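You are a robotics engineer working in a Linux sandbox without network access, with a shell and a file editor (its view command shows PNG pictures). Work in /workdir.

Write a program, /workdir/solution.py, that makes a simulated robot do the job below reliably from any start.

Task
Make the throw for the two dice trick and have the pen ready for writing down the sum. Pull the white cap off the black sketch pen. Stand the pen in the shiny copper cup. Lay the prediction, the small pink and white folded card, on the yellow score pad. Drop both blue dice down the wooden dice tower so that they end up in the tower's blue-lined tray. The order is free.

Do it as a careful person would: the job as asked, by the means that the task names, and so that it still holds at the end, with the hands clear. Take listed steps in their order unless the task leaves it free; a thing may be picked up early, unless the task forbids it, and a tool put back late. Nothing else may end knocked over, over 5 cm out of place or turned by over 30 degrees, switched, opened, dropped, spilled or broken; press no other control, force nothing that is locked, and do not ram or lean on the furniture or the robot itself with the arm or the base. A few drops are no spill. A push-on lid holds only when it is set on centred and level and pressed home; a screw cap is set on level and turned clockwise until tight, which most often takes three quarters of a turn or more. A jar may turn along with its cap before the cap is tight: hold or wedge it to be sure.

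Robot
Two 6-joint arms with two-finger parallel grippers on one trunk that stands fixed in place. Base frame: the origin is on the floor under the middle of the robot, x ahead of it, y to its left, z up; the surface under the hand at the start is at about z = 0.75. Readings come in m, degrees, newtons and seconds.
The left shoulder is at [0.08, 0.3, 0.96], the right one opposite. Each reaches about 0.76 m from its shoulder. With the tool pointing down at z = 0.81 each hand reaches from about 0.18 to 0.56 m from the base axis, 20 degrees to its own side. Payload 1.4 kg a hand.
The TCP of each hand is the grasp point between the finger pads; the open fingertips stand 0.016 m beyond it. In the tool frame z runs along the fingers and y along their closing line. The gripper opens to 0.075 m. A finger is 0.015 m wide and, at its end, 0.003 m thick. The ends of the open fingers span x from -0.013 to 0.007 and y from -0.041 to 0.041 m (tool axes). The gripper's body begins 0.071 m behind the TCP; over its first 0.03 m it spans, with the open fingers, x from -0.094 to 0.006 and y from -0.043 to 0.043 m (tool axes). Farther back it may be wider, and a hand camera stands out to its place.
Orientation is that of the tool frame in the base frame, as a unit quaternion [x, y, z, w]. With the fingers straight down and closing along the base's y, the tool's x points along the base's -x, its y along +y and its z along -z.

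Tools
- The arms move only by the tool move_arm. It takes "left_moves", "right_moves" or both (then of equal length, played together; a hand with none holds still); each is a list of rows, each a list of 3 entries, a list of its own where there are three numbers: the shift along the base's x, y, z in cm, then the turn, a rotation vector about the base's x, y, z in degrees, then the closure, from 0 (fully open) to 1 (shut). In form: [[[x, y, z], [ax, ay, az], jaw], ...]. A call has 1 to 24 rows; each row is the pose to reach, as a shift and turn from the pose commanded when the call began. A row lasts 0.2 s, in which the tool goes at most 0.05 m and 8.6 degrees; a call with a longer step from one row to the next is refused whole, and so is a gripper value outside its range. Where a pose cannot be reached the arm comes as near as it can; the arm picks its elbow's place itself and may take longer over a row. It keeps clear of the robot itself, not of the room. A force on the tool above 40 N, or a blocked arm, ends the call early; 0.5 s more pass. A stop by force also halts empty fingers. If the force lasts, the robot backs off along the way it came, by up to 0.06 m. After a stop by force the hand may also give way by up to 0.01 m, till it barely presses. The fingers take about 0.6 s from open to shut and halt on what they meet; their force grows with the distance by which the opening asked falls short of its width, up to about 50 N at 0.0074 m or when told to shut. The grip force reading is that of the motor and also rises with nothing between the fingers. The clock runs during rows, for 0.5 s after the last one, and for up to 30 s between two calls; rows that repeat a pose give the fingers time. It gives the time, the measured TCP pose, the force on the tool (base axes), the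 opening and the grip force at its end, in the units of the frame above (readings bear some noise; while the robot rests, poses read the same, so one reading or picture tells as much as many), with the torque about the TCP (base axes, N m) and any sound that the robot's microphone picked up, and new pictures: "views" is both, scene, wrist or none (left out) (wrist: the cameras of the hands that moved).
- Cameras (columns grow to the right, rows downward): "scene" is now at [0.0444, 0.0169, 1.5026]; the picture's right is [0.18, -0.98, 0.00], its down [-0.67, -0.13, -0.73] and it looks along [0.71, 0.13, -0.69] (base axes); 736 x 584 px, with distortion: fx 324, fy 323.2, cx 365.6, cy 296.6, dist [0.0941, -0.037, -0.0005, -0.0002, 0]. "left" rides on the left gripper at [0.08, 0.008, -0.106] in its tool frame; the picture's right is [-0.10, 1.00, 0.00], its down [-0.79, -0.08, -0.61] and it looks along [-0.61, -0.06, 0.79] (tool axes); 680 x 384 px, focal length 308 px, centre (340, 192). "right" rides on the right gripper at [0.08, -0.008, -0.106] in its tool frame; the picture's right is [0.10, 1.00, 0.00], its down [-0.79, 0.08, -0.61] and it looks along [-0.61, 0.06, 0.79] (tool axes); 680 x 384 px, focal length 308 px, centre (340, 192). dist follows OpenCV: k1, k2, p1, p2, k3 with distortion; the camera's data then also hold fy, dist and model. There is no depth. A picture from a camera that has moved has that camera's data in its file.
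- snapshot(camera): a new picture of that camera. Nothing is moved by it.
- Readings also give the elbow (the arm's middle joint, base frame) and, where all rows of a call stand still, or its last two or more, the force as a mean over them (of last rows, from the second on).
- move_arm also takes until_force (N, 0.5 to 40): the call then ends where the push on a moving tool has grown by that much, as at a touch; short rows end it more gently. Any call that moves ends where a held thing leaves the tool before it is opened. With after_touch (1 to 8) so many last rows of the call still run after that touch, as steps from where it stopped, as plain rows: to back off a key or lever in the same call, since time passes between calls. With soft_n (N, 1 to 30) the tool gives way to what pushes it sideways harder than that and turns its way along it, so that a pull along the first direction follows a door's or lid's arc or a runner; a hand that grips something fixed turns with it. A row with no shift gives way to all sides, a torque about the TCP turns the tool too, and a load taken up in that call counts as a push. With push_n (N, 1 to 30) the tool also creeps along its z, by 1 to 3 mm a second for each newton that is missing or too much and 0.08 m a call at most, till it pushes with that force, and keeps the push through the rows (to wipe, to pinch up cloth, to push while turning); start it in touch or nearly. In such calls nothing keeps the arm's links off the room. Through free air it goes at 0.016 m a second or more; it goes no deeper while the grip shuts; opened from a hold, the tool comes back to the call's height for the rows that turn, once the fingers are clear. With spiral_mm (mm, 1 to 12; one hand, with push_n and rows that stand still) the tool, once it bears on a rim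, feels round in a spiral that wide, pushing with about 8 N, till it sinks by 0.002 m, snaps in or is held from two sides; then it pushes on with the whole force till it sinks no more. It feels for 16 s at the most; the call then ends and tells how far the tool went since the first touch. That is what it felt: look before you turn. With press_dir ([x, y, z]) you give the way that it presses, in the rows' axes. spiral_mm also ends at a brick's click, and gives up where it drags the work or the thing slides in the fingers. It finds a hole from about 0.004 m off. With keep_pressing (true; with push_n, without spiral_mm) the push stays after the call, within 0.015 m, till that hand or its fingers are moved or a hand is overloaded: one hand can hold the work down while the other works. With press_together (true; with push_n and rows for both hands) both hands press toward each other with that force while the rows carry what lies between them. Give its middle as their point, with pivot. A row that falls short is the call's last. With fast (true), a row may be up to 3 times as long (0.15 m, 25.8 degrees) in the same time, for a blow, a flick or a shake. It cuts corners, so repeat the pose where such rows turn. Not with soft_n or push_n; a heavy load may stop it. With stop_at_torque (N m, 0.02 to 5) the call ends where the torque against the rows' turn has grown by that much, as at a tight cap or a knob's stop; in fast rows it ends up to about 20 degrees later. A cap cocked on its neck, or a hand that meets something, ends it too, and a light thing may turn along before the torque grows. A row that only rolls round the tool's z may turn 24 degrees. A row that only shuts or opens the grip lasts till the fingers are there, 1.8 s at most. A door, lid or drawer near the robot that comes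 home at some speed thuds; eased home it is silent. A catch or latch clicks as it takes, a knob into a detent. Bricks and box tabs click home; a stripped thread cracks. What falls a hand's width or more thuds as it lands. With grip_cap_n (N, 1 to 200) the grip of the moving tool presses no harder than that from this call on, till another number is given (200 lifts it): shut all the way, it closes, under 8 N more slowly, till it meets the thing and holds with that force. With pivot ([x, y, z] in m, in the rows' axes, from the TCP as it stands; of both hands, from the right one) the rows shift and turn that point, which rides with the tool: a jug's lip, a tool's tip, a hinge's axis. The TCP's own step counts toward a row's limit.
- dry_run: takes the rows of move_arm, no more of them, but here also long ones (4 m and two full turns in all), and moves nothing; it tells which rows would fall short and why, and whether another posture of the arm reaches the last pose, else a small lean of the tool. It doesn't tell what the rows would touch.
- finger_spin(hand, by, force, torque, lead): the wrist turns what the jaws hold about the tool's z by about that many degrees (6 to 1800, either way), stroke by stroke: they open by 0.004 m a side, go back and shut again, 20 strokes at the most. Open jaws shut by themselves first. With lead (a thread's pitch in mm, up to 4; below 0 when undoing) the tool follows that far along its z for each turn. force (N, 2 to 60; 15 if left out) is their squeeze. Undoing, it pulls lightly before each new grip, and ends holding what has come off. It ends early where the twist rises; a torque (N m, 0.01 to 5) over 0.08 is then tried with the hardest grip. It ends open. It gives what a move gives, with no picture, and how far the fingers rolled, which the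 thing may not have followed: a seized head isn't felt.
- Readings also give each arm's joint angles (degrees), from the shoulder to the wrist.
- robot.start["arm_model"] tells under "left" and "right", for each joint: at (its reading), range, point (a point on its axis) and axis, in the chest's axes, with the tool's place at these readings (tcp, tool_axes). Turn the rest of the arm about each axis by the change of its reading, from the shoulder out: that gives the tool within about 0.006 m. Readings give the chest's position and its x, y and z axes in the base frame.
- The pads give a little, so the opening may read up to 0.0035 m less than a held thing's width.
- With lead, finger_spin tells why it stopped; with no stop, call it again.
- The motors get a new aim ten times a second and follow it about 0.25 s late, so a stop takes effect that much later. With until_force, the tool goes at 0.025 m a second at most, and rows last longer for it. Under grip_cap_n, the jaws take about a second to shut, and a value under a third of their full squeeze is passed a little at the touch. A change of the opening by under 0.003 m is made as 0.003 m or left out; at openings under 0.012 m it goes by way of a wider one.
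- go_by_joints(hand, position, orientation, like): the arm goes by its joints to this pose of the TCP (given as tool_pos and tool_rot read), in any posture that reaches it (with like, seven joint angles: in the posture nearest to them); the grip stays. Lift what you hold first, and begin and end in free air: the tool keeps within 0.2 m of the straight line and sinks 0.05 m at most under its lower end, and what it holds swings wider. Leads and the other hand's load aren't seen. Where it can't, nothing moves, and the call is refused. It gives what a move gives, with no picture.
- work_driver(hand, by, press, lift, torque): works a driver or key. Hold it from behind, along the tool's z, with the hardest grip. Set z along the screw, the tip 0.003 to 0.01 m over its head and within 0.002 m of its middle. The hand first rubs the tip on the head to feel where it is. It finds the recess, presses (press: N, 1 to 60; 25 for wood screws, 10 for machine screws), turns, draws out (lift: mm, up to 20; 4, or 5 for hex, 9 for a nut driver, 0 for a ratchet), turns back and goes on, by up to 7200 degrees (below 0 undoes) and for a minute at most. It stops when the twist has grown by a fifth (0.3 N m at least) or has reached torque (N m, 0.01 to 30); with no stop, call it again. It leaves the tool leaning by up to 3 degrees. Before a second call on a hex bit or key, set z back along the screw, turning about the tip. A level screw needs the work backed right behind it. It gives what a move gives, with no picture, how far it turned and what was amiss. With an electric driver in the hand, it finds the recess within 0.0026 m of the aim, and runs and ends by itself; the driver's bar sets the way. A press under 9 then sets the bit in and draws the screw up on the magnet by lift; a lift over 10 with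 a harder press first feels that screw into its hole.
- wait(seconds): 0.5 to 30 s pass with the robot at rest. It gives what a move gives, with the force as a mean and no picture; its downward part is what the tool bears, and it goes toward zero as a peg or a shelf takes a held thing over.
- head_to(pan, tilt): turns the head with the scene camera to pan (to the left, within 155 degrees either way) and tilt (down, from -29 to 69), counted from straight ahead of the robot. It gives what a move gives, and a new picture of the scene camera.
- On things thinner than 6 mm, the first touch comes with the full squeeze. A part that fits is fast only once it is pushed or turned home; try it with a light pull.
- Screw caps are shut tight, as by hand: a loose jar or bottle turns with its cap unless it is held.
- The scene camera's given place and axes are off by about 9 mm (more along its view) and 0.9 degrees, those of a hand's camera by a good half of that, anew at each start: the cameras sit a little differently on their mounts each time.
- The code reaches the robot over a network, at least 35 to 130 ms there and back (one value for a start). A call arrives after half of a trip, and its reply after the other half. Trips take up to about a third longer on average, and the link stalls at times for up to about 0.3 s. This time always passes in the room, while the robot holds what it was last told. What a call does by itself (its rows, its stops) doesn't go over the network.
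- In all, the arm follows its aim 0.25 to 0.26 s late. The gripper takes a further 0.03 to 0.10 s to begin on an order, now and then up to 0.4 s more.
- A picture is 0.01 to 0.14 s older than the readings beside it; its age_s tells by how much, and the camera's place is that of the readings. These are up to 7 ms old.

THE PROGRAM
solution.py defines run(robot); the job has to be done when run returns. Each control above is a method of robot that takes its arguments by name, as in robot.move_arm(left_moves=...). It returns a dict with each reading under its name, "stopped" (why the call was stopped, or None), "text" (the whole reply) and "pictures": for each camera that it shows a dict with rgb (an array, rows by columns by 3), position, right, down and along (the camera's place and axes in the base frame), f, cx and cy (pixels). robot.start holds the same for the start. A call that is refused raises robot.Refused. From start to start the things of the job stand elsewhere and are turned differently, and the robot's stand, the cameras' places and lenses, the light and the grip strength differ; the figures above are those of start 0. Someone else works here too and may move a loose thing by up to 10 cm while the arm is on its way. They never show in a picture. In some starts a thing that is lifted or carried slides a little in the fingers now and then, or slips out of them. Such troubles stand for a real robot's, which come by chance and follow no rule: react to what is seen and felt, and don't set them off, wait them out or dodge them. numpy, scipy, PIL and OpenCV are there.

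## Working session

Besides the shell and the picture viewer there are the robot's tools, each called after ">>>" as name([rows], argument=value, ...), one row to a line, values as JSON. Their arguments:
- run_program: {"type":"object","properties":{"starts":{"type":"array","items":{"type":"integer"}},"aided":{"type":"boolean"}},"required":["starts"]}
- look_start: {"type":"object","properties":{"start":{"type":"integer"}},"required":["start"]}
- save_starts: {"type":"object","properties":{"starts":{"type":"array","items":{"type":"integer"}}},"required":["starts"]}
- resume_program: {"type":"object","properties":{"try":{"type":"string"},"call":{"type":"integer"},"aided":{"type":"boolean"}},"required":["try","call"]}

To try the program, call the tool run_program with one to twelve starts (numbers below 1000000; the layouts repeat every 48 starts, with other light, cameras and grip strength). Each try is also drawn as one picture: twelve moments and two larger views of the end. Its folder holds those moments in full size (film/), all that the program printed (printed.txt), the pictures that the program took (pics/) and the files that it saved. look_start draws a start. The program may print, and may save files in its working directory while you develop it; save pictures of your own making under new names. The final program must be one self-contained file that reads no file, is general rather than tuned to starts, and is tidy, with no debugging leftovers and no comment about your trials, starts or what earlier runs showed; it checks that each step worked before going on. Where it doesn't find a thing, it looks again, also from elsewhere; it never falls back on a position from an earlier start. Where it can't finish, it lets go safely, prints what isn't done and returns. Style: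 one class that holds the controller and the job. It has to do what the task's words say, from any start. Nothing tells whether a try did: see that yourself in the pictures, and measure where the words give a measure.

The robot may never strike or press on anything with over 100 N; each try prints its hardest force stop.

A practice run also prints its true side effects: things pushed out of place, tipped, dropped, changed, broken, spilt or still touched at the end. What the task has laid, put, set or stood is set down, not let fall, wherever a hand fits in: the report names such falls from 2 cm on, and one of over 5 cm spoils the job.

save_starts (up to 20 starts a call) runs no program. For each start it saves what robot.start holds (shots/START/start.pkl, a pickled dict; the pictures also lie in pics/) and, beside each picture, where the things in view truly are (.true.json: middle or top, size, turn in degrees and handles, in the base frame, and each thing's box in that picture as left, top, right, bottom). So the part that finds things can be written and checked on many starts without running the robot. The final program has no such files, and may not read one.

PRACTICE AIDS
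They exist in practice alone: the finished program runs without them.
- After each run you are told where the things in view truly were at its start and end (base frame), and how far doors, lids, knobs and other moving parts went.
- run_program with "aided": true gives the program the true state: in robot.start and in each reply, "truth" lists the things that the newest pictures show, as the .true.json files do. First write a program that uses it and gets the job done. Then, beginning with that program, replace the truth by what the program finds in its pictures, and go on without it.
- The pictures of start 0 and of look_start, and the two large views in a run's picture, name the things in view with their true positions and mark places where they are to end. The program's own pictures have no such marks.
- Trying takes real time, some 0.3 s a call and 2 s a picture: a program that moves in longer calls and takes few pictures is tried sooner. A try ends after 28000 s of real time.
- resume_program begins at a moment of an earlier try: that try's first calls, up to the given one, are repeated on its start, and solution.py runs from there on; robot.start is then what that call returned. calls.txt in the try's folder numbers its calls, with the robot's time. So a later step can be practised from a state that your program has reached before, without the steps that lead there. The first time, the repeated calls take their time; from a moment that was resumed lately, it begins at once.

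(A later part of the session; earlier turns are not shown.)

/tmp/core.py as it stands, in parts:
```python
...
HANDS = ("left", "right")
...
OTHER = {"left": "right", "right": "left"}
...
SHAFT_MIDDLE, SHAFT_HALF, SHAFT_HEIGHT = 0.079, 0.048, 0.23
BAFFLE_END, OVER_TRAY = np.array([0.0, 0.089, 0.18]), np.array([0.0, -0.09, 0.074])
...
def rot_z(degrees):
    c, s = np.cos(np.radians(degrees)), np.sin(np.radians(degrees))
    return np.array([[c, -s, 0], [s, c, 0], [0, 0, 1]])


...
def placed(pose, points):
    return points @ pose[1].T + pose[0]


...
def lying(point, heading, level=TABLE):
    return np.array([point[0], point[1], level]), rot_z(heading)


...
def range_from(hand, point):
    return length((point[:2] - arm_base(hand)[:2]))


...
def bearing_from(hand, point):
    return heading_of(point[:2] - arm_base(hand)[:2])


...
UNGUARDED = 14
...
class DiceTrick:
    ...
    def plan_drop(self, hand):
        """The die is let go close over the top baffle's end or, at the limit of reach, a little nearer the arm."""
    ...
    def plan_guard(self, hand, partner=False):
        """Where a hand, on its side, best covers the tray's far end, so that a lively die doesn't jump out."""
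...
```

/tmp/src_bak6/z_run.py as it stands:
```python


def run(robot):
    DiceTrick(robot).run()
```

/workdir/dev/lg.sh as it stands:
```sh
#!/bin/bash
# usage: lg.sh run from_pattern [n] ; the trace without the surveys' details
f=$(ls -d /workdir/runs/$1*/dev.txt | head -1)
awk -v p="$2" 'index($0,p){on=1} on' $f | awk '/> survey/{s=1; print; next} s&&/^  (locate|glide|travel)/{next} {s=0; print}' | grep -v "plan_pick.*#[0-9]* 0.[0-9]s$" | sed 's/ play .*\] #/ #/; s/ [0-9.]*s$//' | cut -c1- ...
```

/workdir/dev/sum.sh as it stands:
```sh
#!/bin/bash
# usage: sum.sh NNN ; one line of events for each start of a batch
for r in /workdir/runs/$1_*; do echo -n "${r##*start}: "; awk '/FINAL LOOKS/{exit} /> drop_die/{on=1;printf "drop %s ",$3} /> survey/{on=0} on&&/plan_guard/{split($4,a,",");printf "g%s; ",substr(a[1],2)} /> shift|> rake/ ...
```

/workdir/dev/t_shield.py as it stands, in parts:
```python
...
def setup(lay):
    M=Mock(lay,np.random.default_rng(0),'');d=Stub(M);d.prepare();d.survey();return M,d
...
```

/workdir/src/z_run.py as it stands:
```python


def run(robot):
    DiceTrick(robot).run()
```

>>> run_program(starts=[19220,19221,19222,19224,19227,19228,19229,19230])

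```text
start 19220: the program ran to its end; ended at 651 s after 251 calls; force stops 0; side effects: none; picture: runs/049_start19220/film.png
truly, at the start (base frame, m): black sketch pen middle [0.345, 0.144, 0.755], turned -85.0 degrees; copper cup top [0.275, 0.246, 0.754], turned 102.0 degrees; folded card middle [0.477, 0.399, 0.75], turned 174.0 degrees; score pad middle [0.58, 0.138, 0.754], turned -133.0 degrees; blue die middle [0.482, -0.067, 0.759], turned 178.0 degrees; dice tower middle [0.533, -0.295, 0.865], turned -138.0 degrees; blue die middle [0.676, 0.005, 0.759], turned -83.0 degrees; conjuring cup middle [0.275, 0.246, 0.79], turned 102.0 degrees; pen cap middle [0.34, 0.201, 0.755], turned -85.0 degrees; folded card leaf middle [0.478, 0.406, 0.764], turned to 0.3 degrees (shut -50.0, open 120.0); paper drawer middle [0.429, -0.5, 0.643], slid to 0.0 (shut 0.0, open 0.3); card box right tab middle [0.774, -0.206, 0.76], turned to 80.0 degrees (shut 90.0, open 95.0); card box tongue middle [0.794, -0.186, 0.769], turned to -7.0 degrees (shut 0.0, open 95.0); card box flap middle [0.793, -0.185, 0.758], turned to 37.0 degrees (shut 0.0, open 90.0)
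truly, at the end (base frame, m): black sketch pen middle [0.274, 0.243, 0.818], turned 100.0 degrees; copper cup top [0.275, 0.246, 0.754], turned 102.0 degrees; folded card middle [0.565, 0.136, 0.758], turned 130.0 degrees; score pad middle [0.58, 0.138, 0.754], turned -133.0 degrees; blue die middle [0.437, -0.234, 0.765], turned 95.0 degrees; dice tower middle [0.533, -0.295, 0.865], turned -138.0 degrees; blue die middle [0.524, -0.241, 0.765], turned 153.0 degrees; dice tray middle [0.345, 0.785, 0.769], turned -88.0 degrees; conjuring cup middle [0.275, 0.246, 0.79], turned 102.0 degrees; dice drawer middle [0.429, 0.6, 0.643], slid to 0.0 (shut 0.0, open 0.3); coin middle [0.46, -0.75, 0.751], turned -90.0 degrees; paper drawer middle [0.429, -0.5, 0.643], slid to 0.0 (shut 0.0, open 0.3); coin middle [0.485, -0.722, 0.751], turned -10.0 degrees; white die middle [0.5, 0.75, 0.758], turned -78.0 degrees; coin middle [0.472, -0.782, 0.751], turned -50.0 degrees; white die middle [0.535, 0.695, 0.758], turned -40.0 degrees
truly, parts that move: folded card leaf turns from -50 (shut) to 120 (open) degrees: 0.3 at the start, -0.3 to 4.8 on the way, 0.6 at the end; paper drawer slides from 0 (shut) to 300 (open) mm: 0 at the start, 0 to 0 on the way, 0 at the end; card box right tab turns from 90 (shut) to 95 (open) degrees: 80 at the start, 80 to 80 on the way, 80 at the end; card box tongue turns from 0 (shut) to 95 (open) degrees: -7 at the start, -7 to -7 on the way, -7 at the end; card box flap turns from 0 (shut) to 90 (open) degrees: 37 at the start, 37 to 37 on the way, 37 at the end; dice drawer slides from 0 (shut) to 300 (open) mm: 0 at the start, 0 to 0 on the way, 0 at the end; dice cage turns from 0 (shut) to 180 (open) degrees: 0 at the start, 0 to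 0 on the way, 0 at the end; number nine tile turns from 0 (shut) to 118 (open) degrees: -0 at the start, -0 to -0 on the way, -0 at the end
Setback: the card is not where it was seen
Done: both dice down the tower, into its tray
Done: the card on the pad
Done: the cap off the pen and the pen in the cup

start 19221: the program ran to its end; ended at 793 s after 274 calls; force stops 0; side effects: none; picture: runs/049_start19221/film.png
truly, at the start (base frame, m): black sketch pen middle [0.445, 0.094, 0.755], turned -85.0 degrees; copper cup top [0.492, 0.246, 0.754], turned 10.0 degrees; folded card middle [0.595, 0.367, 0.75], turned 120.0 degrees; score pad middle [0.596, 0.048, 0.754], turned -39.0 degrees; blue die middle [0.581, -0.091, 0.759], turned -101.0 degrees; dice tower middle [0.667, -0.31, 0.865], turned 169.0 degrees; blue die middle [0.716, -0.061, 0.759], turned 56.0 degrees; conjuring cup middle [0.492, 0.246, 0.79], turned 10.0 degrees; pen cap middle [0.44, 0.151, 0.755], turned -85.0 degrees; folded card leaf middle [0.602, 0.371, 0.764], turned to 0.3 degrees (shut -50.0, open 120.0); paper drawer middle [0.529, -0.55, 0.643], slid to 0.0 (shut 0.0, open 0.3); dice drawer middle [0.529, 0.55, 0.643], slid to 0.0 (shut 0.0, open 0.3); white die middle [0.635, 0.645, 0.758], turned -40.0 degrees
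truly, at the end (base frame, m): black sketch pen middle [0.492, 0.244, 0.818], turned 102.0 degrees; copper cup top [0.492, 0.246, 0.754], turned 10.0 degrees; folded card middle [0.585, 0.032, 0.758], turned 147.0 degrees; score pad middle [0.596, 0.048, 0.754], turned -38.0 degrees; blue die middle [0.688, -0.204, 0.765], turned -124.0 degrees; dice tower middle [0.667, -0.31, 0.865], turned 169.0 degrees; blue die middle [0.75, 0.05, 0.759], turned -128.0 degrees; dice tray middle [0.445, 0.735, 0.769], turned -88.0 degrees
truly, parts that move: folded card leaf turns from -50 (shut) to 120 (open) degrees: 0.3 at the start, -9 to 1.5 on the way, 1.3 at the end; paper drawer slides from 0 (shut) to 300 (open) mm: 0 at the start, 0 to 0 on the way, 0 at the end; dice drawer slides from 0 (shut) to 300 (open) mm: 0 at the start, 0 to 0 on the way, 0 at the end; card box tongue turns from 0 (shut) to 95 (open) degrees: -7 at the start, -7 to -7 on the way, -7 at the end; card box flap turns from 0 (shut) to 90 (open) degrees: 37 at the start, 37 to 37 on the way, 37 at the end; dice cage turns from 0 (shut) to 180 (open) degrees: 0 at the start, 0 to 0 on the way, 0 at the end; card box right tab turns from 90 (shut) to 95 (open) degrees: 80 at the start, 80 to 80 on the way, 80 at the end; number nine tile turns from 0 (shut) to 118 (open) degrees: -0 at the start, -0 to -0 on the way, -0 at the end
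Setback: the left arm can't reach
Setback: no hand reaches the first die
Setback: no hand reaches the first die
Setback: no hand reaches the first die
Setback: no hand reaches the first die
Setback: no hand reaches the first die
Setback: no hand reaches the first die
Setback: no hand reaches the first die
Setback: the card has been moved
NOT done: both dice down the tower, into its tray
Done: the card on the pad
Done: the cap off the pen and the pen in the cup

start 19222: the program ran to its end; ended at 550 s after 207 calls; force stops 0; side effects: none; picture: runs/049_start19222/film.png
truly, at the start (base frame, m): black sketch pen middle [0.345, 0.094, 0.755], turned -85.0 degrees; copper cup top [0.423, 0.313, 0.754], turned -172.0 degrees; folded card middle [0.459, 0.177, 0.75], turned -168.0 degrees; score pad middle [0.614, 0.241, 0.754], turned -126.0 degrees; blue die middle [0.388, -0.031, 0.759], turned 93.0 degrees; dice tower middle [0.56, -0.3, 0.865], turned 6.0 degrees; blue die middle [0.539, -0.098, 0.759], turned 153.0 degrees; conjuring cup middle [0.423, 0.313, 0.79], turned -172.0 degrees; folded card leaf middle [0.458, 0.184, 0.764], turned to 0.3 degrees (shut -50.0, open 120.0); pen cap middle [0.34, 0.151, 0.755], turned -85.0 degrees; dice drawer middle [0.429, 0.55, 0.643], slid to 0.0 (shut 0.0, open 0.3); white die middle [0.535, 0.645, 0.758], turned -40.0 degrees; card box right tab middle [0.774, -0.256, 0.76], turned to 80.0 degrees (shut 90.0, open 95.0); card box tongue middle [0.794, -0.236, 0.769], turned to -7.0 degrees (shut 0.0, open 95.0); card box flap middle [0.793, -0.235, 0.758], turned to 37.0 degrees (shut 0.0, open 90.0); card box middle [0.824, -0.277, 0.76], turned -144.0 degrees
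truly, at the end (base frame, m): black sketch pen middle [0.422, 0.314, 0.818], turned -101.0 degrees; copper cup top [0.423, 0.313, 0.754], turned -173.0 degrees; folded card middle [0.595, 0.241, 0.758], turned 114.0 degrees; score pad middle [0.614, 0.241, 0.754], turned -126.0 degrees; blue die middle [0.59, -0.386, 0.765], turned -10.0 degrees; dice tower middle [0.56, -0.3, 0.865], turned 6.0 degrees; blue die middle [0.538, -0.375, 0.765], turned 132.0 degrees; dice tray middle [0.345, 0.735, 0.769], turned -88.0 degrees; conjuring cup middle [0.423, 0.313, 0.79], turned -173.0 degrees; paper drawer middle [0.429, -0.55, 0.643], slid to 0.0 (shut 0.0, open 0.3); dice drawer middle [0.429, 0.55, 0.643], slid to 0.0 (shut 0.0, open 0.3); white die middle [0.5, 0.7, 0.758], turned -78.0 degrees; coin middle [0.46, -0.8, 0.751], turned -90.0 degrees; white die middle [0.535, 0.645, 0.758], turned -40.0 degrees; coin middle [0.485, -0.772, 0.751], turned -10.0 degrees
truly, parts that move: folded card leaf turns from -50 (shut) to 120 (open) degrees: 0.3 at the start, 0.3 to 7.4 on the way, 0.7 at the end; dice drawer slides from 0 (shut) to 300 (open) mm: 0 at the start, 0 to 0 on the way, 0 at the end; card box right tab turns from 90 (shut) to 95 (open) degrees: 80 at the start, 80 to 80 on the way, 80 at the end; card box tongue turns from 0 (shut) to 95 (open) degrees: -7 at the start, -7 to -7 on the way, -7 at the end; card box flap turns from 0 (shut) to 90 (open) degrees: 37 at the start, 37 to 37 on the way, 37 at the end; paper drawer slides from 0 (shut) to 300 (open) mm: 0 at the start, 0 to 0 on the way, 0 at the end; dice cage turns from 0 (shut) to 180 (open) degrees: 0 at the start, 0 to 0 on the way, 0 at the end; number nine tile turns from 0 (shut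) to 118 (open) degrees: -0 at the start, -0 to -0 on the way, -0 at the end
Setback: the second die is not where it was seen
Done: both dice down the tower, into its tray
Done: the card on the pad
Done: the cap off the pen and the pen in the cup

start 19224: the program ran to its end; ended at 489 s after 191 calls; force stops 0; side effects: none; picture: runs/049_start19224/film.png
truly, at the start (base frame, m): black sketch pen middle [0.395, 0.144, 0.755], turned -85.0 degrees; copper cup top [0.517, 0.209, 0.754], turned 113.0 degrees; folded card middle [0.5, 0.383, 0.75], turned 9.0 degrees; score pad middle [0.662, 0.063, 0.754], turned 7.0 degrees; blue die middle [0.543, 0.051, 0.759], turned -75.0 degrees; dice tower middle [0.577, -0.282, 0.865], turned -42.0 degrees; blue die middle [0.567, -0.09, 0.759], turned 59.0 degrees; pen cap middle [0.39, 0.201, 0.755], turned -85.0 degrees; folded card leaf middle [0.501, 0.375, 0.764], turned to 0.3 degrees (shut -50.0, open 120.0); conjuring cup middle [0.517, 0.209, 0.79], turned 113.0 degrees; paper drawer middle [0.479, -0.5, 0.643], slid to 0.0 (shut 0.0, open 0.3)
truly, at the end (base frame, m): black sketch pen middle [0.519, 0.213, 0.818], turned 99.0 degrees; copper cup top [0.517, 0.209, 0.754], turned 113.0 degrees; folded card middle [0.681, 0.069, 0.758], turned 3.0 degrees; score pad middle [0.662, 0.063, 0.754], turned 7.0 degrees; blue die middle [0.508, -0.365, 0.765], turned -143.0 degrees; dice tower middle [0.577, -0.282, 0.865], turned -42.0 degrees; blue die middle [0.493, -0.324, 0.765], turned 113.0 degrees; dice tray middle [0.395, 0.785, 0.769], turned -88.0 degrees; paper drawer middle [0.479, -0.5, 0.643], slid to 0.0 (shut 0.0, open 0.3); coin middle [0.51, -0.75, 0.751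], turned -90.0 degrees; pen cap middle [0.323, 0.201, 0.755], turned -139.0 degrees
truly, parts that move: folded card leaf turns from -50 (shut) to 120 (open) degrees: 0.3 at the start, 0.3 to 1.4 on the way, 0.8 at the end; paper drawer slides from 0 (shut) to 300 (open) mm: 0 at the start, 0 to 0 on the way, 0 at the end; card box tongue turns from 0 (shut) to 95 (open) degrees: -7 at the start, -7 to -7 on the way, -7 at the end; card box flap turns from 0 (shut) to 90 (open) degrees: 37 at the start, 37 to 37 on the way, 37 at the end; card box right tab turns from 90 (shut) to 95 (open) degrees: 80 at the start, 80 to 80 on the way, 80 at the end; dice drawer slides from 0 (shut) to 300 (open) mm: 0 at the start, 0 to 0 on the way, 0 at the end; number nine tile turns from 0 (shut) to 118 (open) degrees: -0 at the start, -0 to -0 on the way, -0 at the end
Done: both dice down the tower, into its tray
Done: the card on the pad
Done: the cap off the pen and the pen in the cup

start 19227: the program ran to its end; ended at 537 s after 202 calls; force stops 0; side effects: none; picture: runs/049_start19227/film.png
truly, at the start (base frame, m): black sketch pen middle [0.345, 0.094, 0.755], turned -85.0 degrees; copper cup top [0.364, 0.27, 0.754], turned 171.0 degrees; folded card middle [0.442, 0.356, 0.75], turned 20.0 degrees; score pad middle [0.579, 0.11, 0.754], turned -55.0 degrees; blue die middle [0.412, -0.007, 0.759], turned 68.0 degrees; dice tower middle [0.539, -0.219, 0.865], turned 39.0 degrees; blue die middle [0.591, -0.042, 0.759], turned 8.0 degrees; conjuring cup middle [0.364, 0.27, 0.79], turned 171.0 degrees; folded card leaf middle [0.444, 0.349, 0.764], turned to 0.3 degrees (shut -50.0, open 120.0); pen cap middle [0.34, 0.151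, 0.755], turned -85.0 degrees; dice drawer middle [0.429, 0.55, 0.643], slid to 0.0 (shut 0.0, open 0.3); white die middle [0.535, 0.645, 0.758], turned -40.0 degrees; card box right tab middle [0.774, -0.256, 0.76], turned to 80.0 degrees (shut 90.0, open 95.0); card box tongue middle [0.794, -0.236, 0.769], turned to -7.0 degrees (shut 0.0, open 95.0); card box flap middle [0.793, -0.235, 0.758], turned to 37.0 degrees (shut 0.0, open 90.0); card box middle [0.824, -0.277, 0.76], turned -144.0 degrees
truly, at the end (base frame, m): black sketch pen middle [0.361, 0.268, 0.818], turned -119.0 degrees; copper cup top [0.364, 0.27, 0.754], turned 171.0 degrees; folded card middle [0.573, 0.116, 0.758], turned 1.0 degrees; score pad middle [0.579, 0.11, 0.754], turned -56.0 degrees; blue die middle [0.583, -0.285, 0.765], turned 59.0 degrees; dice tower middle [0.539, -0.219, 0.865], turned 39.0 degrees; blue die middle [0.565, -0.307, 0.765], turned -91.0 degrees; dice tray middle [0.345, 0.735, 0.769], turned -88.0 degrees; conjuring cup middle [0.364, 0.27, 0.79], turned 171.0 degrees; paper drawer middle [0.429, -0.55, 0.643], slid to 0.0 (shut 0.0, open 0.3); dice drawer middle [0.429, 0.55, 0.643], slid to 0.0 (shut 0.0, open 0.3); coin middle [0.46, -0.8, 0.751], turned -90.0 degrees; white die middle [0.5, 0.7, 0.758], turned -78.0 degrees; coin middle [0.485, -0.772, 0.751], turned -10.0 degrees; white die middle [0.535, 0.645, 0.758], turned -40.0 degrees
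truly, parts that move: folded card leaf turns from -50 (shut) to 120 (open) degrees: 0.3 at the start, 0.3 to 2.1 on the way, 0.7 at the end; dice drawer slides from 0 (shut) to 300 (open) mm: 0 at the start, 0 to 0 on the way, 0 at the end; card box right tab turns from 90 (shut) to 95 (open) degrees: 80 at the start, 80 to 80 on the way, 80 at the end; card box tongue turns from 0 (shut) to 95 (open) degrees: -7 at the start, -7 to -7 on the way, -7 at the end; card box flap turns from 0 (shut) to 90 (open) degrees: 37 at the start, 37 to 37 on the way, 37 at the end; paper drawer slides from 0 (shut) to 300 (open) mm: 0 at the start, 0 to 0 on the way, 0 at the end; dice cage turns from 0 (shut) to 180 (open) degrees: 0 at the start, 0 to 0 on the way, 0 at the end; number nine tile turns from 0 (shut) to 118 (open) degrees: -0 at the start, -0 to -0 on the way, -0 at the end
Done: both dice down the tower, into its tray
Done: the card on the pad
Done: the cap off the pen and the pen in the cup

start 19228: the program ran to its end; ended at 581 s after 223 calls; force stops 0; side effects: none; picture: runs/049_start19228/film.png
truly, at the start (base frame, m): black sketch pen middle [0.345, 0.094, 0.755], turned -85.0 degrees; copper cup top [0.39, 0.27, 0.754], turned -180.0 degrees; folded card middle [0.494, 0.327, 0.75], turned -157.0 degrees; score pad middle [0.543, 0.175, 0.754], turned -78.0 degrees; blue die middle [0.479, -0.011, 0.759], turned -14.0 degrees; dice tower middle [0.524, -0.315, 0.865], turned -166.0 degrees; blue die middle [0.592, 0.024, 0.759], turned 3.0 degrees; conjuring cup middle [0.39, 0.27, 0.79], turned -180.0 degrees; folded card leaf middle [0.492, 0.334, 0.764], turned to 0.3 degrees (shut -50.0, open 120.0); pen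 cap middle [0.34, 0.151, 0.755], turned -85.0 degrees; dice drawer middle [0.429, 0.55, 0.643], slid to 0.0 (shut 0.0, open 0.3); paper drawer middle [0.429, -0.55, 0.643], slid to 0.0 (shut 0.0, open 0.3); white die middle [0.535, 0.645, 0.758], turned -40.0 degrees
truly, at the end (base frame, m): black sketch pen middle [0.388, 0.271, 0.818], turned 103.0 degrees; folded card middle [0.518, 0.179, 0.758], turned 64.0 degrees; score pad middle [0.543, 0.175, 0.754], turned -78.0 degrees; blue die middle [0.474, -0.223, 0.765], turned -73.0 degrees; dice tower middle [0.524, -0.315, 0.865], turned -165.0 degrees; blue die middle [0.495, -0.227, 0.765], turned -100.0 degrees; dice tray middle [0.345, 0.735, 0.769], turned -88.0 degrees; paper drawer middle [0.429, -0.55, 0.643], slid to 0.0 (shut 0.0, open 0.3); conjuring cup middle [0.39, 0.27, 0.79], turned -180.0 degrees; dice drawer middle [0.429, 0.55, 0.643], slid to 0.0 (shut 0.0, open 0.3); coin middle [0.46, -0.8, 0.751], turned -90.0 degrees; white die middle [0.5, 0.7, 0.758], turned -78.0 degrees; coin middle [0.485, -0.772, 0.751], turned -10.0 degrees
truly, parts that move: folded card leaf turns from -50 (shut) to 120 (open) degrees: 0.3 at the start, 0.3 to 4.5 on the way, 0.5 at the end; dice drawer slides from 0 (shut) to 300 (open) mm: 0 at the start, 0 to 0 on the way, 0 at the end; paper drawer slides from 0 (shut) to 300 (open) mm: 0 at the start, 0 to 0 on the way, 0 at the end; card box tongue turns from 0 (shut) to 95 (open) degrees: -7 at the start, -7 to -7 on the way, -7 at the end; card box flap turns from 0 (shut) to 90 (open) degrees: 37 at the start, 37 to 37 on the way, 37 at the end; card box right tab turns from 90 (shut) to 95 (open) degrees: 80 at the start, 80 to 80 on the way, 80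 at the end; dice cage turns from 0 (shut) to 180 (open) degrees: 0 at the start, 0 to 0 on the way, 0 at the end; number nine tile turns from 0 (shut) to 118 (open) degrees: -0 at the start, -0 to -0 on the way, -0 at the end
Setback: the cap hasn't come off in the hand
Done: both dice down the tower, into its tray
Done: the card on the pad
Done: the cap off the pen and the pen in the cup

start 19229: the program ran to its end; ended at 444 s after 183 calls; force stops 0; side effects: none; picture: runs/049_start19229/film.png
truly, at the start (base frame, m): black sketch pen middle [0.445, 0.094, 0.755], turned -85.0 degrees; copper cup top [0.402, 0.299, 0.754], turned 113.0 degrees; folded card middle [0.546, 0.222, 0.75], turned 10.0 degrees; score pad middle [0.634, 0.082, 0.754], turned 73.0 degrees; blue die middle [0.523, -0.151, 0.759], turned -65.0 degrees; dice tower middle [0.691, -0.284, 0.865], turned -17.0 degrees; blue die middle [0.703, -0.082, 0.759], turned 173.0 degrees; conjuring cup middle [0.402, 0.299, 0.79], turned 113.0 degrees; pen cap middle [0.44, 0.151, 0.755], turned -85.0 degrees; folded card leaf middle [0.548, 0.215, 0.764], turned to 0.3 degrees (shut -50.0, open 120.0); paper drawer middle [0.529, -0.55, 0.643], slid to 0.0 (shut 0.0, open 0.3); dice drawer middle [0.529, 0.55, 0.643], slid to 0.0 (shut 0.0, open 0.3); white die middle [0.635, 0.645, 0.758], turned -40.0 degrees
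truly, at the end (base frame, m): black sketch pen middle [0.402, 0.297, 0.818], turned 102.0 degrees; copper cup top [0.402, 0.299, 0.754], turned 113.0 degrees; folded card middle [0.654, 0.09, 0.758], turned -13.0 degrees; score pad middle [0.634, 0.082, 0.754], turned 72.0 degrees; blue die middle [0.636, -0.34, 0.765], turned 97.0 degrees; dice tower middle [0.691, -0.284, 0.865], turned -17.0 degrees; blue die middle [0.685, -0.345, 0.765], turned -168.0 degrees; dice tray middle [0.445, 0.735, 0.769], turned -88.0 degrees; conjuring cup middle [0.402, 0.299, 0.79], turned 113.0 degrees
truly, parts that move: folded card leaf turns from -50 (shut) to 120 (open) degrees: 0.3 at the start, 0.3 to 4 on the way, 0.7 at the end; paper drawer slides from 0 (shut) to 300 (open) mm: 0 at the start, 0 to 0 on the way, 0 at the end; dice drawer slides from 0 (shut) to 300 (open) mm: 0 at the start, 0 to 0 on the way, 0 at the end; card box tongue turns from 0 (shut) to 95 (open) degrees: -7 at the start, -7 to -7 on the way, -7 at the end; card box flap turns from 0 (shut) to 90 (open) degrees: 37 at the start, 37 to 37 on the way, 37 at the end; card box right tab turns from 90 (shut) to 95 (open) degrees: 80 at the start, 80 to 80 on the way, 80 at the end
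Done: both dice down the tower, into its tray
Done: the card on the pad
Done: the cap off the pen and the pen in the cup

start 19230: the program ran to its end; ended at 504 s after 194 calls; force stops 0; side effects: none; picture: runs/049_start19230/film.png
truly, at the start (base frame, m): black sketch pen middle [0.395, 0.094, 0.755], turned -85.0 degrees; folded card middle [0.427, 0.328, 0.75], turned 128.0 degrees; score pad middle [0.651, 0.184, 0.754], turned -150.0 degrees; blue die middle [0.431, -0.02, 0.759], turned 73.0 degrees; dice tower middle [0.667, -0.298, 0.865], turned -150.0 degrees; blue die middle [0.608, -0.052, 0.759], turned -45.0 degrees; conjuring cup middle [0.339, 0.315, 0.79], turned 176.0 degrees; folded card leaf middle [0.433, 0.333, 0.764], turned to 0.3 degrees (shut -50.0, open 120.0); pen cap middle [0.39, 0.151, 0.755], turned -85.0 degrees; paper drawer middle [0.479, -0.55, 0.643], slid to 0.0 (shut 0.0, open 0.3); dice drawer middle [0.479, 0.55, 0.643], slid to 0.0 (shut 0.0, open 0.3); white die middle [0.585, 0.645, 0.758], turned -40.0 degrees
truly, at the end (base frame, m): black sketch pen middle [0.337, 0.314, 0.818], turned -118.0 degrees; copper cup top [0.339, 0.315, 0.754], turned 176.0 degrees; folded card middle [0.653, 0.182, 0.758], turned -169.0 degrees; score pad middle [0.651, 0.184, 0.754], turned -150.0 degrees; blue die middle [0.629, -0.188, 0.765], turned -80.0 degrees; dice tower middle [0.667, -0.298, 0.865], turned -150.0 degrees; blue die middle [0.621, -0.24, 0.765], turned 96.0 degrees; conjuring cup middle [0.339, 0.315, 0.79], turned 176.0 degrees; dice tray middle [0.395, 0.735, 0.769], turned -88.0 degrees; paper drawer middle [0.479, -0.55, 0.643], slid to 0.0 (shut 0.0, open 0.3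)
truly, parts that move: folded card leaf turns from -50 (shut) to 120 (open) degrees: 0.3 at the start, -13.7 to 1.5 on the way, 0.7 at the end; paper drawer slides from 0 (shut) to 300 (open) mm: 0 at the start, 0 to 0 on the way, 0 at the end; dice drawer slides from 0 (shut) to 300 (open) mm: 0 at the start, 0 to 0 on the way, 0 at the end; card box tongue turns from 0 (shut) to 95 (open) degrees: -7 at the start, -7 to -7 on the way, -7 at the end; card box flap turns from 0 (shut) to 90 (open) degrees: 37 at the start, 37 to 37 on the way, 37 at the end; dice cage turns from 0 (shut) to 180 (open) degrees: 0 at the start, 0 to 0 on the way, 0 at the end; number nine tile turns from 0 (shut) to 118 (open) degrees: -0 at the start, -0 to -0 on the way, -0 at the end; number eight tile turns from 0 (shut) to 118 (open) degrees: -0 at the start, -0 to -0 on the way, -0 at the end
Done: both dice down the tower, into its tray
Done: the card on the pad
Done: the cap off the pen and the pen in the cup
```

```bash
cd /workdir; dev/sum.sh 049 | cut -c1-260; dev/lg.sh 049_start19221 "> throw_die" 200 | grep -v "glide\|hand_view\|grip" | awk '/TROUBLE/{n++} n<3' | tail -62 | cut -c1-120
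```

```text
19220: drop right g1.93; shift first; drop right g1.93; TROUBLE the card is not where it was seen #127; | counts  | stand 1
19221: drop right ginf; shift first; shift first; rake first; drop right ginf; shift first; shift first; rake first; TROUBLE the left arm can't reach #106; shift first; shift first; rake first; TROUBLE no hand reaches the first die #116; shift first; shift fir
19222: drop left g1.93; TROUBLE the second die is not where it was seen #58; drop left g2.189; | counts  | stand 1
19224: drop left g2.43; drop left g2.43; | counts  | stand 0.9921
19227: drop left g1.93; drop left g1.93; | counts  | stand 1
19228: drop right g1.93; drop right g1.93; TROUBLE the cap hasn't come off in the hand #153; | counts  | stand 1
19229: drop right ginf; drop right ginf; | counts  | stand 1
19230: drop right g8.408; drop right g8.218; | counts  | stand 1
  plan_guard right -> [1.93,[719, -195, 817]h-84t75]  #67
  plan_drop right -> [2.399,[637, -403, 973]h-19t50]  #67
  plan_guard left -> [inf,None]  #67
  > pick_up first die [100] right [-2, 6, 18]h-75t42 #68
   travel right [649, -92, 818]h-10t42 ->  err [-0.4, 1.3, 1.7] F [-8.5, -2.1, 0.4] #69
   locate first die [view70,view71] -> True [655, -93, 750]h63 q=0.86 #71
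   locate first die [view76,view77] -> True [653, -92, 750]h68 q=0.83 #77
   > close_on right first die [649, -92, 768]h-12t42 #78
  > drop_die right #81
   > bring_to right tower  #81
    plan_drop right -> [2.399,[637, -403, 973]h-19t50]  #80
    travel right [637, -403, 1023]h-19t50 ->  err [-1.0, 1.3, -0.7] F [6.0, -0.8, 3.5] #81
    locate tower [view82,view83] -> True [659, -316, 750]h169 q=0.79 #83
    locate tower [view90,view91] -> True [659, -316, 750]h170 q=0.78 #91
   plan_guard left -> [inf,None]  #92
   > release right [635, -401, 973]h-19t50 #93
 > survey  #96
 > throw_die  #98
  > need tower #98
  > inspect first die #98
   travel left [558, 104, 933]h-21t30 ->  err [0.6, 0.9, -0.2] F [-3.5, 2.2, -0.8] #98
   locate first die [view99,view100]  -> True [749, 37, 750]h53 q=0.84 #100
  plan_drop left -> [inf,None]  #100
  plan_guard right -> [1.93,[719, -196, 817]h-84t75]  #100
  plan_drop right -> [2.395,[637, -403, 973]h-19t50]  #100
  plan_guard left -> [inf,None]  #100
  > shift first die [100]   #101
  > shift first die [100]   #101
  > rake first die #101
   travel left [748, 37, 801]h79t59 ->  err [-0.2, -0.7, 1.7] F [-6.5, 2.6, 1.9] #102
   locate card [view103,view104] -> False [604, 359, 750]h112 q=0.00 #104
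   locate first die [view103,view104] -> True [755, 31, 750]h40 q=0.84 #104
TROUBLE the left arm can't reach #106
 > clear_up  #107
 > survey  #111
 > throw_die  #114
  > need tower #114
  > inspect first die #114
   travel left [565, 99, 933]h-21t30 ->  err [0.8, 1.1, 0.7] F [-6.0, 2.0, -0.6] #114
   locate first die [view115,view116]  -> True [755, 33, 750]h52 q=0.84 #116
  plan_drop left -> [inf,None]  #116
  plan_guard right -> [2.042,[720, -203, 817]h-84t75]  #116
  plan_drop right -> [2.657,[638, -410, 973]h-20t50]  #116
  plan_guard left -> [inf,None]  #116
  > shift first die [100]   #117
  > shift first die [100]   #117
  > rake first die #117
TROUBLE no hand reaches the first die #116
 > clear_up  #117
 > survey  #120
 > throw_die  #122
  > need tower #122
  > inspect first die #122
   travel left [565, 99, 932]h-21t30 ->  err [1.9, 0.7, 0.4] F [0.8, 1.2, 1.0] #122
   locate first die [view123,view124]  -> True [755, 33, 750]h52 q=0.84 #124
  plan_drop left -> [inf,None]  #124
  plan_guard right -> [2.247,[720, -202, 817]h-84t75]  #124
  plan_drop right -> [2.485,[638, -410, 973]h-20t50]  #124
  plan_guard left -> [inf,None]  #124
  > shift first die [100]   #125
  > shift first die [100]   #125
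  > rake first die #125
```

```bash
cd /workdir; cat > /tmp/tw.py <<'EOF'
import glob,re,pickle
T={}
for f in sorted(glob.glob('/workdir/runs/0[3-9]*/dev.txt')):
    s=int(f.split('start')[1].split('/')[0].split('_')[0])%48;m=re.findall(r'locate tower \[view\d+\] -> True \[(\d+), (-?\d+), 750\]h(-?\d+)',open(f).read())
    if len(m)>1: T[s]=tuple(map(int,m[1]))
pickle.dump(T,open('/tmp/towers.pkl','wb'));print(len(T))
EOF
python3 /tmp/tw.py; cat > dev/t_g7.py <<'EOF'
import sys
A3=sys.argv[1:];sys.argv=['x','[]','l'];sys.path.insert(0,'/workdir/dev');exec(open('/workdir/dev/t_shield.py').read().split("if __name__=='__main__':\n  rng")[0])
TW=pickle.load(open('/tmp/towers.pkl','rb'));M,d=setup(8)
def best(T):
    d.places={'tower':T};o={h:(d.plan_drop(h)[0],d.plan_guard(OTHER[h])[0]) for h in HANDS}
    h=min(o,key=lambda h:o[h][0]+2*min(o[h][1],UNGUARDED));return h,*o[h]
if __name__=='__main__':
  for s,(x,y,a) in sorted(TW.items()):
    T=lying((x/1e3,y/1e3),a);h,dr,g=best(T)
    if g>4: print(s,(x,y,a),h,round(dr,1),round(g,1),'mouth',round(range_from('left',placed(T,np.array([0,SHAFT_MIDDLE,0]))),3),'tray',round(range_from('left',placed(T,OVER_TRAY)),3),flush=True)
EOF
python3 dev/t_g7.py
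```

```text
35
1 (657, -337, 22) right 2.7 inf mouth 0.8 tray 0.958
8 (664, -283, -178) right 2.2 10.0 mouth 0.898 tray 0.777
11 (545, -380, 131) right 2.4 inf mouth 0.846 tray 0.831
12 (472, -302, -61) right 1.3 5.1 mouth 0.741 tray 0.727
13 (608, -377, -158) right 2.4 10.1 mouth 0.947 tray 0.785
14 (633, -230, -177) right 2.1 4.1 mouth 0.839 tray 0.719
21 (666, -320, 170) right 2.3 inf mouth 0.915 tray 0.818
23 (703, -235, 106) right 1.9 inf mouth 0.795 tray 0.89
29 (694, -302, -18) right 4.9 inf mouth 0.843 tray 0.917
30 (665, -303, -153) right 4.2 8.6 mouth 0.93 tray 0.769
32 (687, -297, -7) right 3.6 inf mouth 0.821 tray 0.922
33 (609, -303, -55) right 2.7 inf mouth 0.829 tray 0.809
```

```bash
cd /workdir; cat > dev/t_g8.py <<'EOF'
exec(open('/workdir/dev/t_g7.py').read().split("if __name__=='__main__':\n  for s,")[0])
for s in eval(A3[0]):
    x,y,a=TW[s];p=np.array([x,y,750])/1e3;u=rot_z(bearing_from('left',p))[:,0]
    for sh in (.02,.035,.07):
        print(s,sh,' '.join(f'{t:+d}:{h[0]}{dr:.0f}/{g:.0f}' for t in(-20,-10,0,10,20) for h,dr,g in [best(lying(p-sh*u,a+t))]),flush=True)
EOF
python3 dev/t_g8.py "[1,11,21,23,8]" > /tmp/a.txt & python3 dev/t_g8.py "[29,32,33,13,30]" > /tmp/b.txt; wait; cat /tmp/a.txt /tmp/b.txt
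```

```text
1 0.02 -20:r2/inf -10:r2/inf +0:r3/inf +10:l15/2 +20:l15/2
1 0.035 -20:r2/inf -10:l15/2 +0:l11/2 +10:l11/2 +20:l11/2
1 0.07 -20:l10/2 -10:l10/2 +0:l8/2 +10:l8/2 +20:l8/2
11 0.02 -20:r2/inf -10:r2/inf +0:r2/inf +10:r2/inf +20:r2/inf
11 0.035 -20:r2/inf -10:r2/inf +0:r2/inf +10:r2/inf +20:r2/10
11 0.07 -20:l11/3 -10:l15/3 +0:l16/2 +10:r2/8 +20:r2/6
21 0.02 -20:r3/inf -10:r2/inf +0:r2/inf +10:r2/10 +20:r2/10
21 0.035 -20:r3/inf -10:r2/inf +0:r2/11 +10:r2/10 +20:r2/8
21 0.07 -20:r3/inf -10:r2/10 +0:r2/8 +10:r2/6 +20:r2/5
23 0.02 -20:r2/inf -10:r1/inf +0:r2/inf +10:r2/inf +20:r3/inf
23 0.035 -20:l10/9 -10:r1/inf +0:r2/inf +10:l15/5 +20:r2/inf
23 0.07 -20:l7/5 -10:l8/9 +0:l8/8 +10:l8/5 +20:l11/3
8 0.02 -20:r3/inf -10:r2/10 +0:r2/9 +10:r2/7 +20:r3/6
8 0.035 -20:r2/11 -10:r2/9 +0:r2/7 +10:r2/5 +20:r2/4
8 0.07 -20:r2/7 -10:r2/5 +0:r2/3 +10:r2/2 +20:r2/2
29 0.02 -20:r6/inf -10:r5/inf +0:r4/inf +10:r3/inf +20:r3/inf
29 0.035 -20:r5/inf -10:r4/inf +0:r4/inf +10:r3/inf +20:r2/inf
29 0.07 -20:r4/inf -10:r4/inf +0:l15/2 +10:l11/2 +20:l11/2
32 0.02 -20:r4/inf -10:r4/inf +0:r3/inf +10:r3/inf +20:r3/inf
32 0.035 -20:r4/inf -10:r4/inf +0:r3/inf +10:l15/2 +20:l11/2
32 0.07 -20:l16/2 -10:l11/2 +0:l11/2 +10:l10/2 +20:l9/2
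33 0.02 -20:r2/10 -10:r2/inf +0:r2/inf +10:r2/inf +20:r2/inf
33 0.035 -20:r2/7 -10:r2/10 +0:r2/inf +10:r2/inf +20:l15/2
33 0.07 -20:r1/3 -10:r2/5 +0:r2/7 +10:l11/2 +20:l8/2
13 0.02 -20:r2/10 -10:r2/9 +0:r2/8 +10:r2/8 +20:r2/8
13 0.035 -20:r2/9 -10:r2/7 +0:r2/7 +10:r2/7 +20:r2/6
13 0.07 -20:r2/5 -10:r2/4 +0:r2/4 +10:r2/3 +20:r2/3
30 0.02 -20:r2/9 -10:r3/7 +0:r4/7 +10:r4/6 +20:r4/6
30 0.035 -20:r2/7 -10:r2/6 +0:r3/5 +10:r4/5 +20:r4/5
30 0.07 -20:r2/4 -10:r2/2 +0:r2/2 +10:r2/2 +20:r3/2
```

```bash
cd /workdir; cat dev/build.sh; ls -la src; wc -l src/*.py; awk 'length>120' src/*.py | head
```

```text
#!/bin/bash
# usage: build.sh [extra dev files]; concatenates the sources
cd /workdir; cat src/[a-y]_*.py > /tmp/core.py
if [ $# -eq 0 ]; then cat /tmp/core.py src/z_run.py > solution.py; else cat /tmp/core.py dev/rec.py "$@" > solution.py; fi
python3 -m py_compile solution.py
total 112
drwxr-xr-x  2 agent agent  4096 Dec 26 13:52 .
drwxr-xr-x 10 agent agent  4096 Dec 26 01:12 ..
-rw-r--r--  1 agent agent  3461 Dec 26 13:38 a_head.py
-rw-r--r--  1 agent agent  9175 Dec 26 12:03 b_geom.py
-rw-r--r--  1 agent agent  9282 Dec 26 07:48 c_vision.py
-rw-r--r--  1 agent agent 15224 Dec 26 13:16 d_things.py
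-rw-r--r--  1 agent agent 16162 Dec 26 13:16 e_core.py
-rw-r--r--  1 agent agent  9779 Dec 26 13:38 f_motion.py
-rw-r--r--  1 agent agent 26956 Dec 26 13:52 g_skills.py
-rw-r--r--  1 agent agent    45 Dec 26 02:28 z_run.py
   69 src/a_head.py
  217 src/b_geom.py
  192 src/c_vision.py
  288 src/d_things.py
  301 src/e_core.py
  170 src/f_motion.py
  522 src/g_skills.py
    4 src/z_run.py
 1763 total
```

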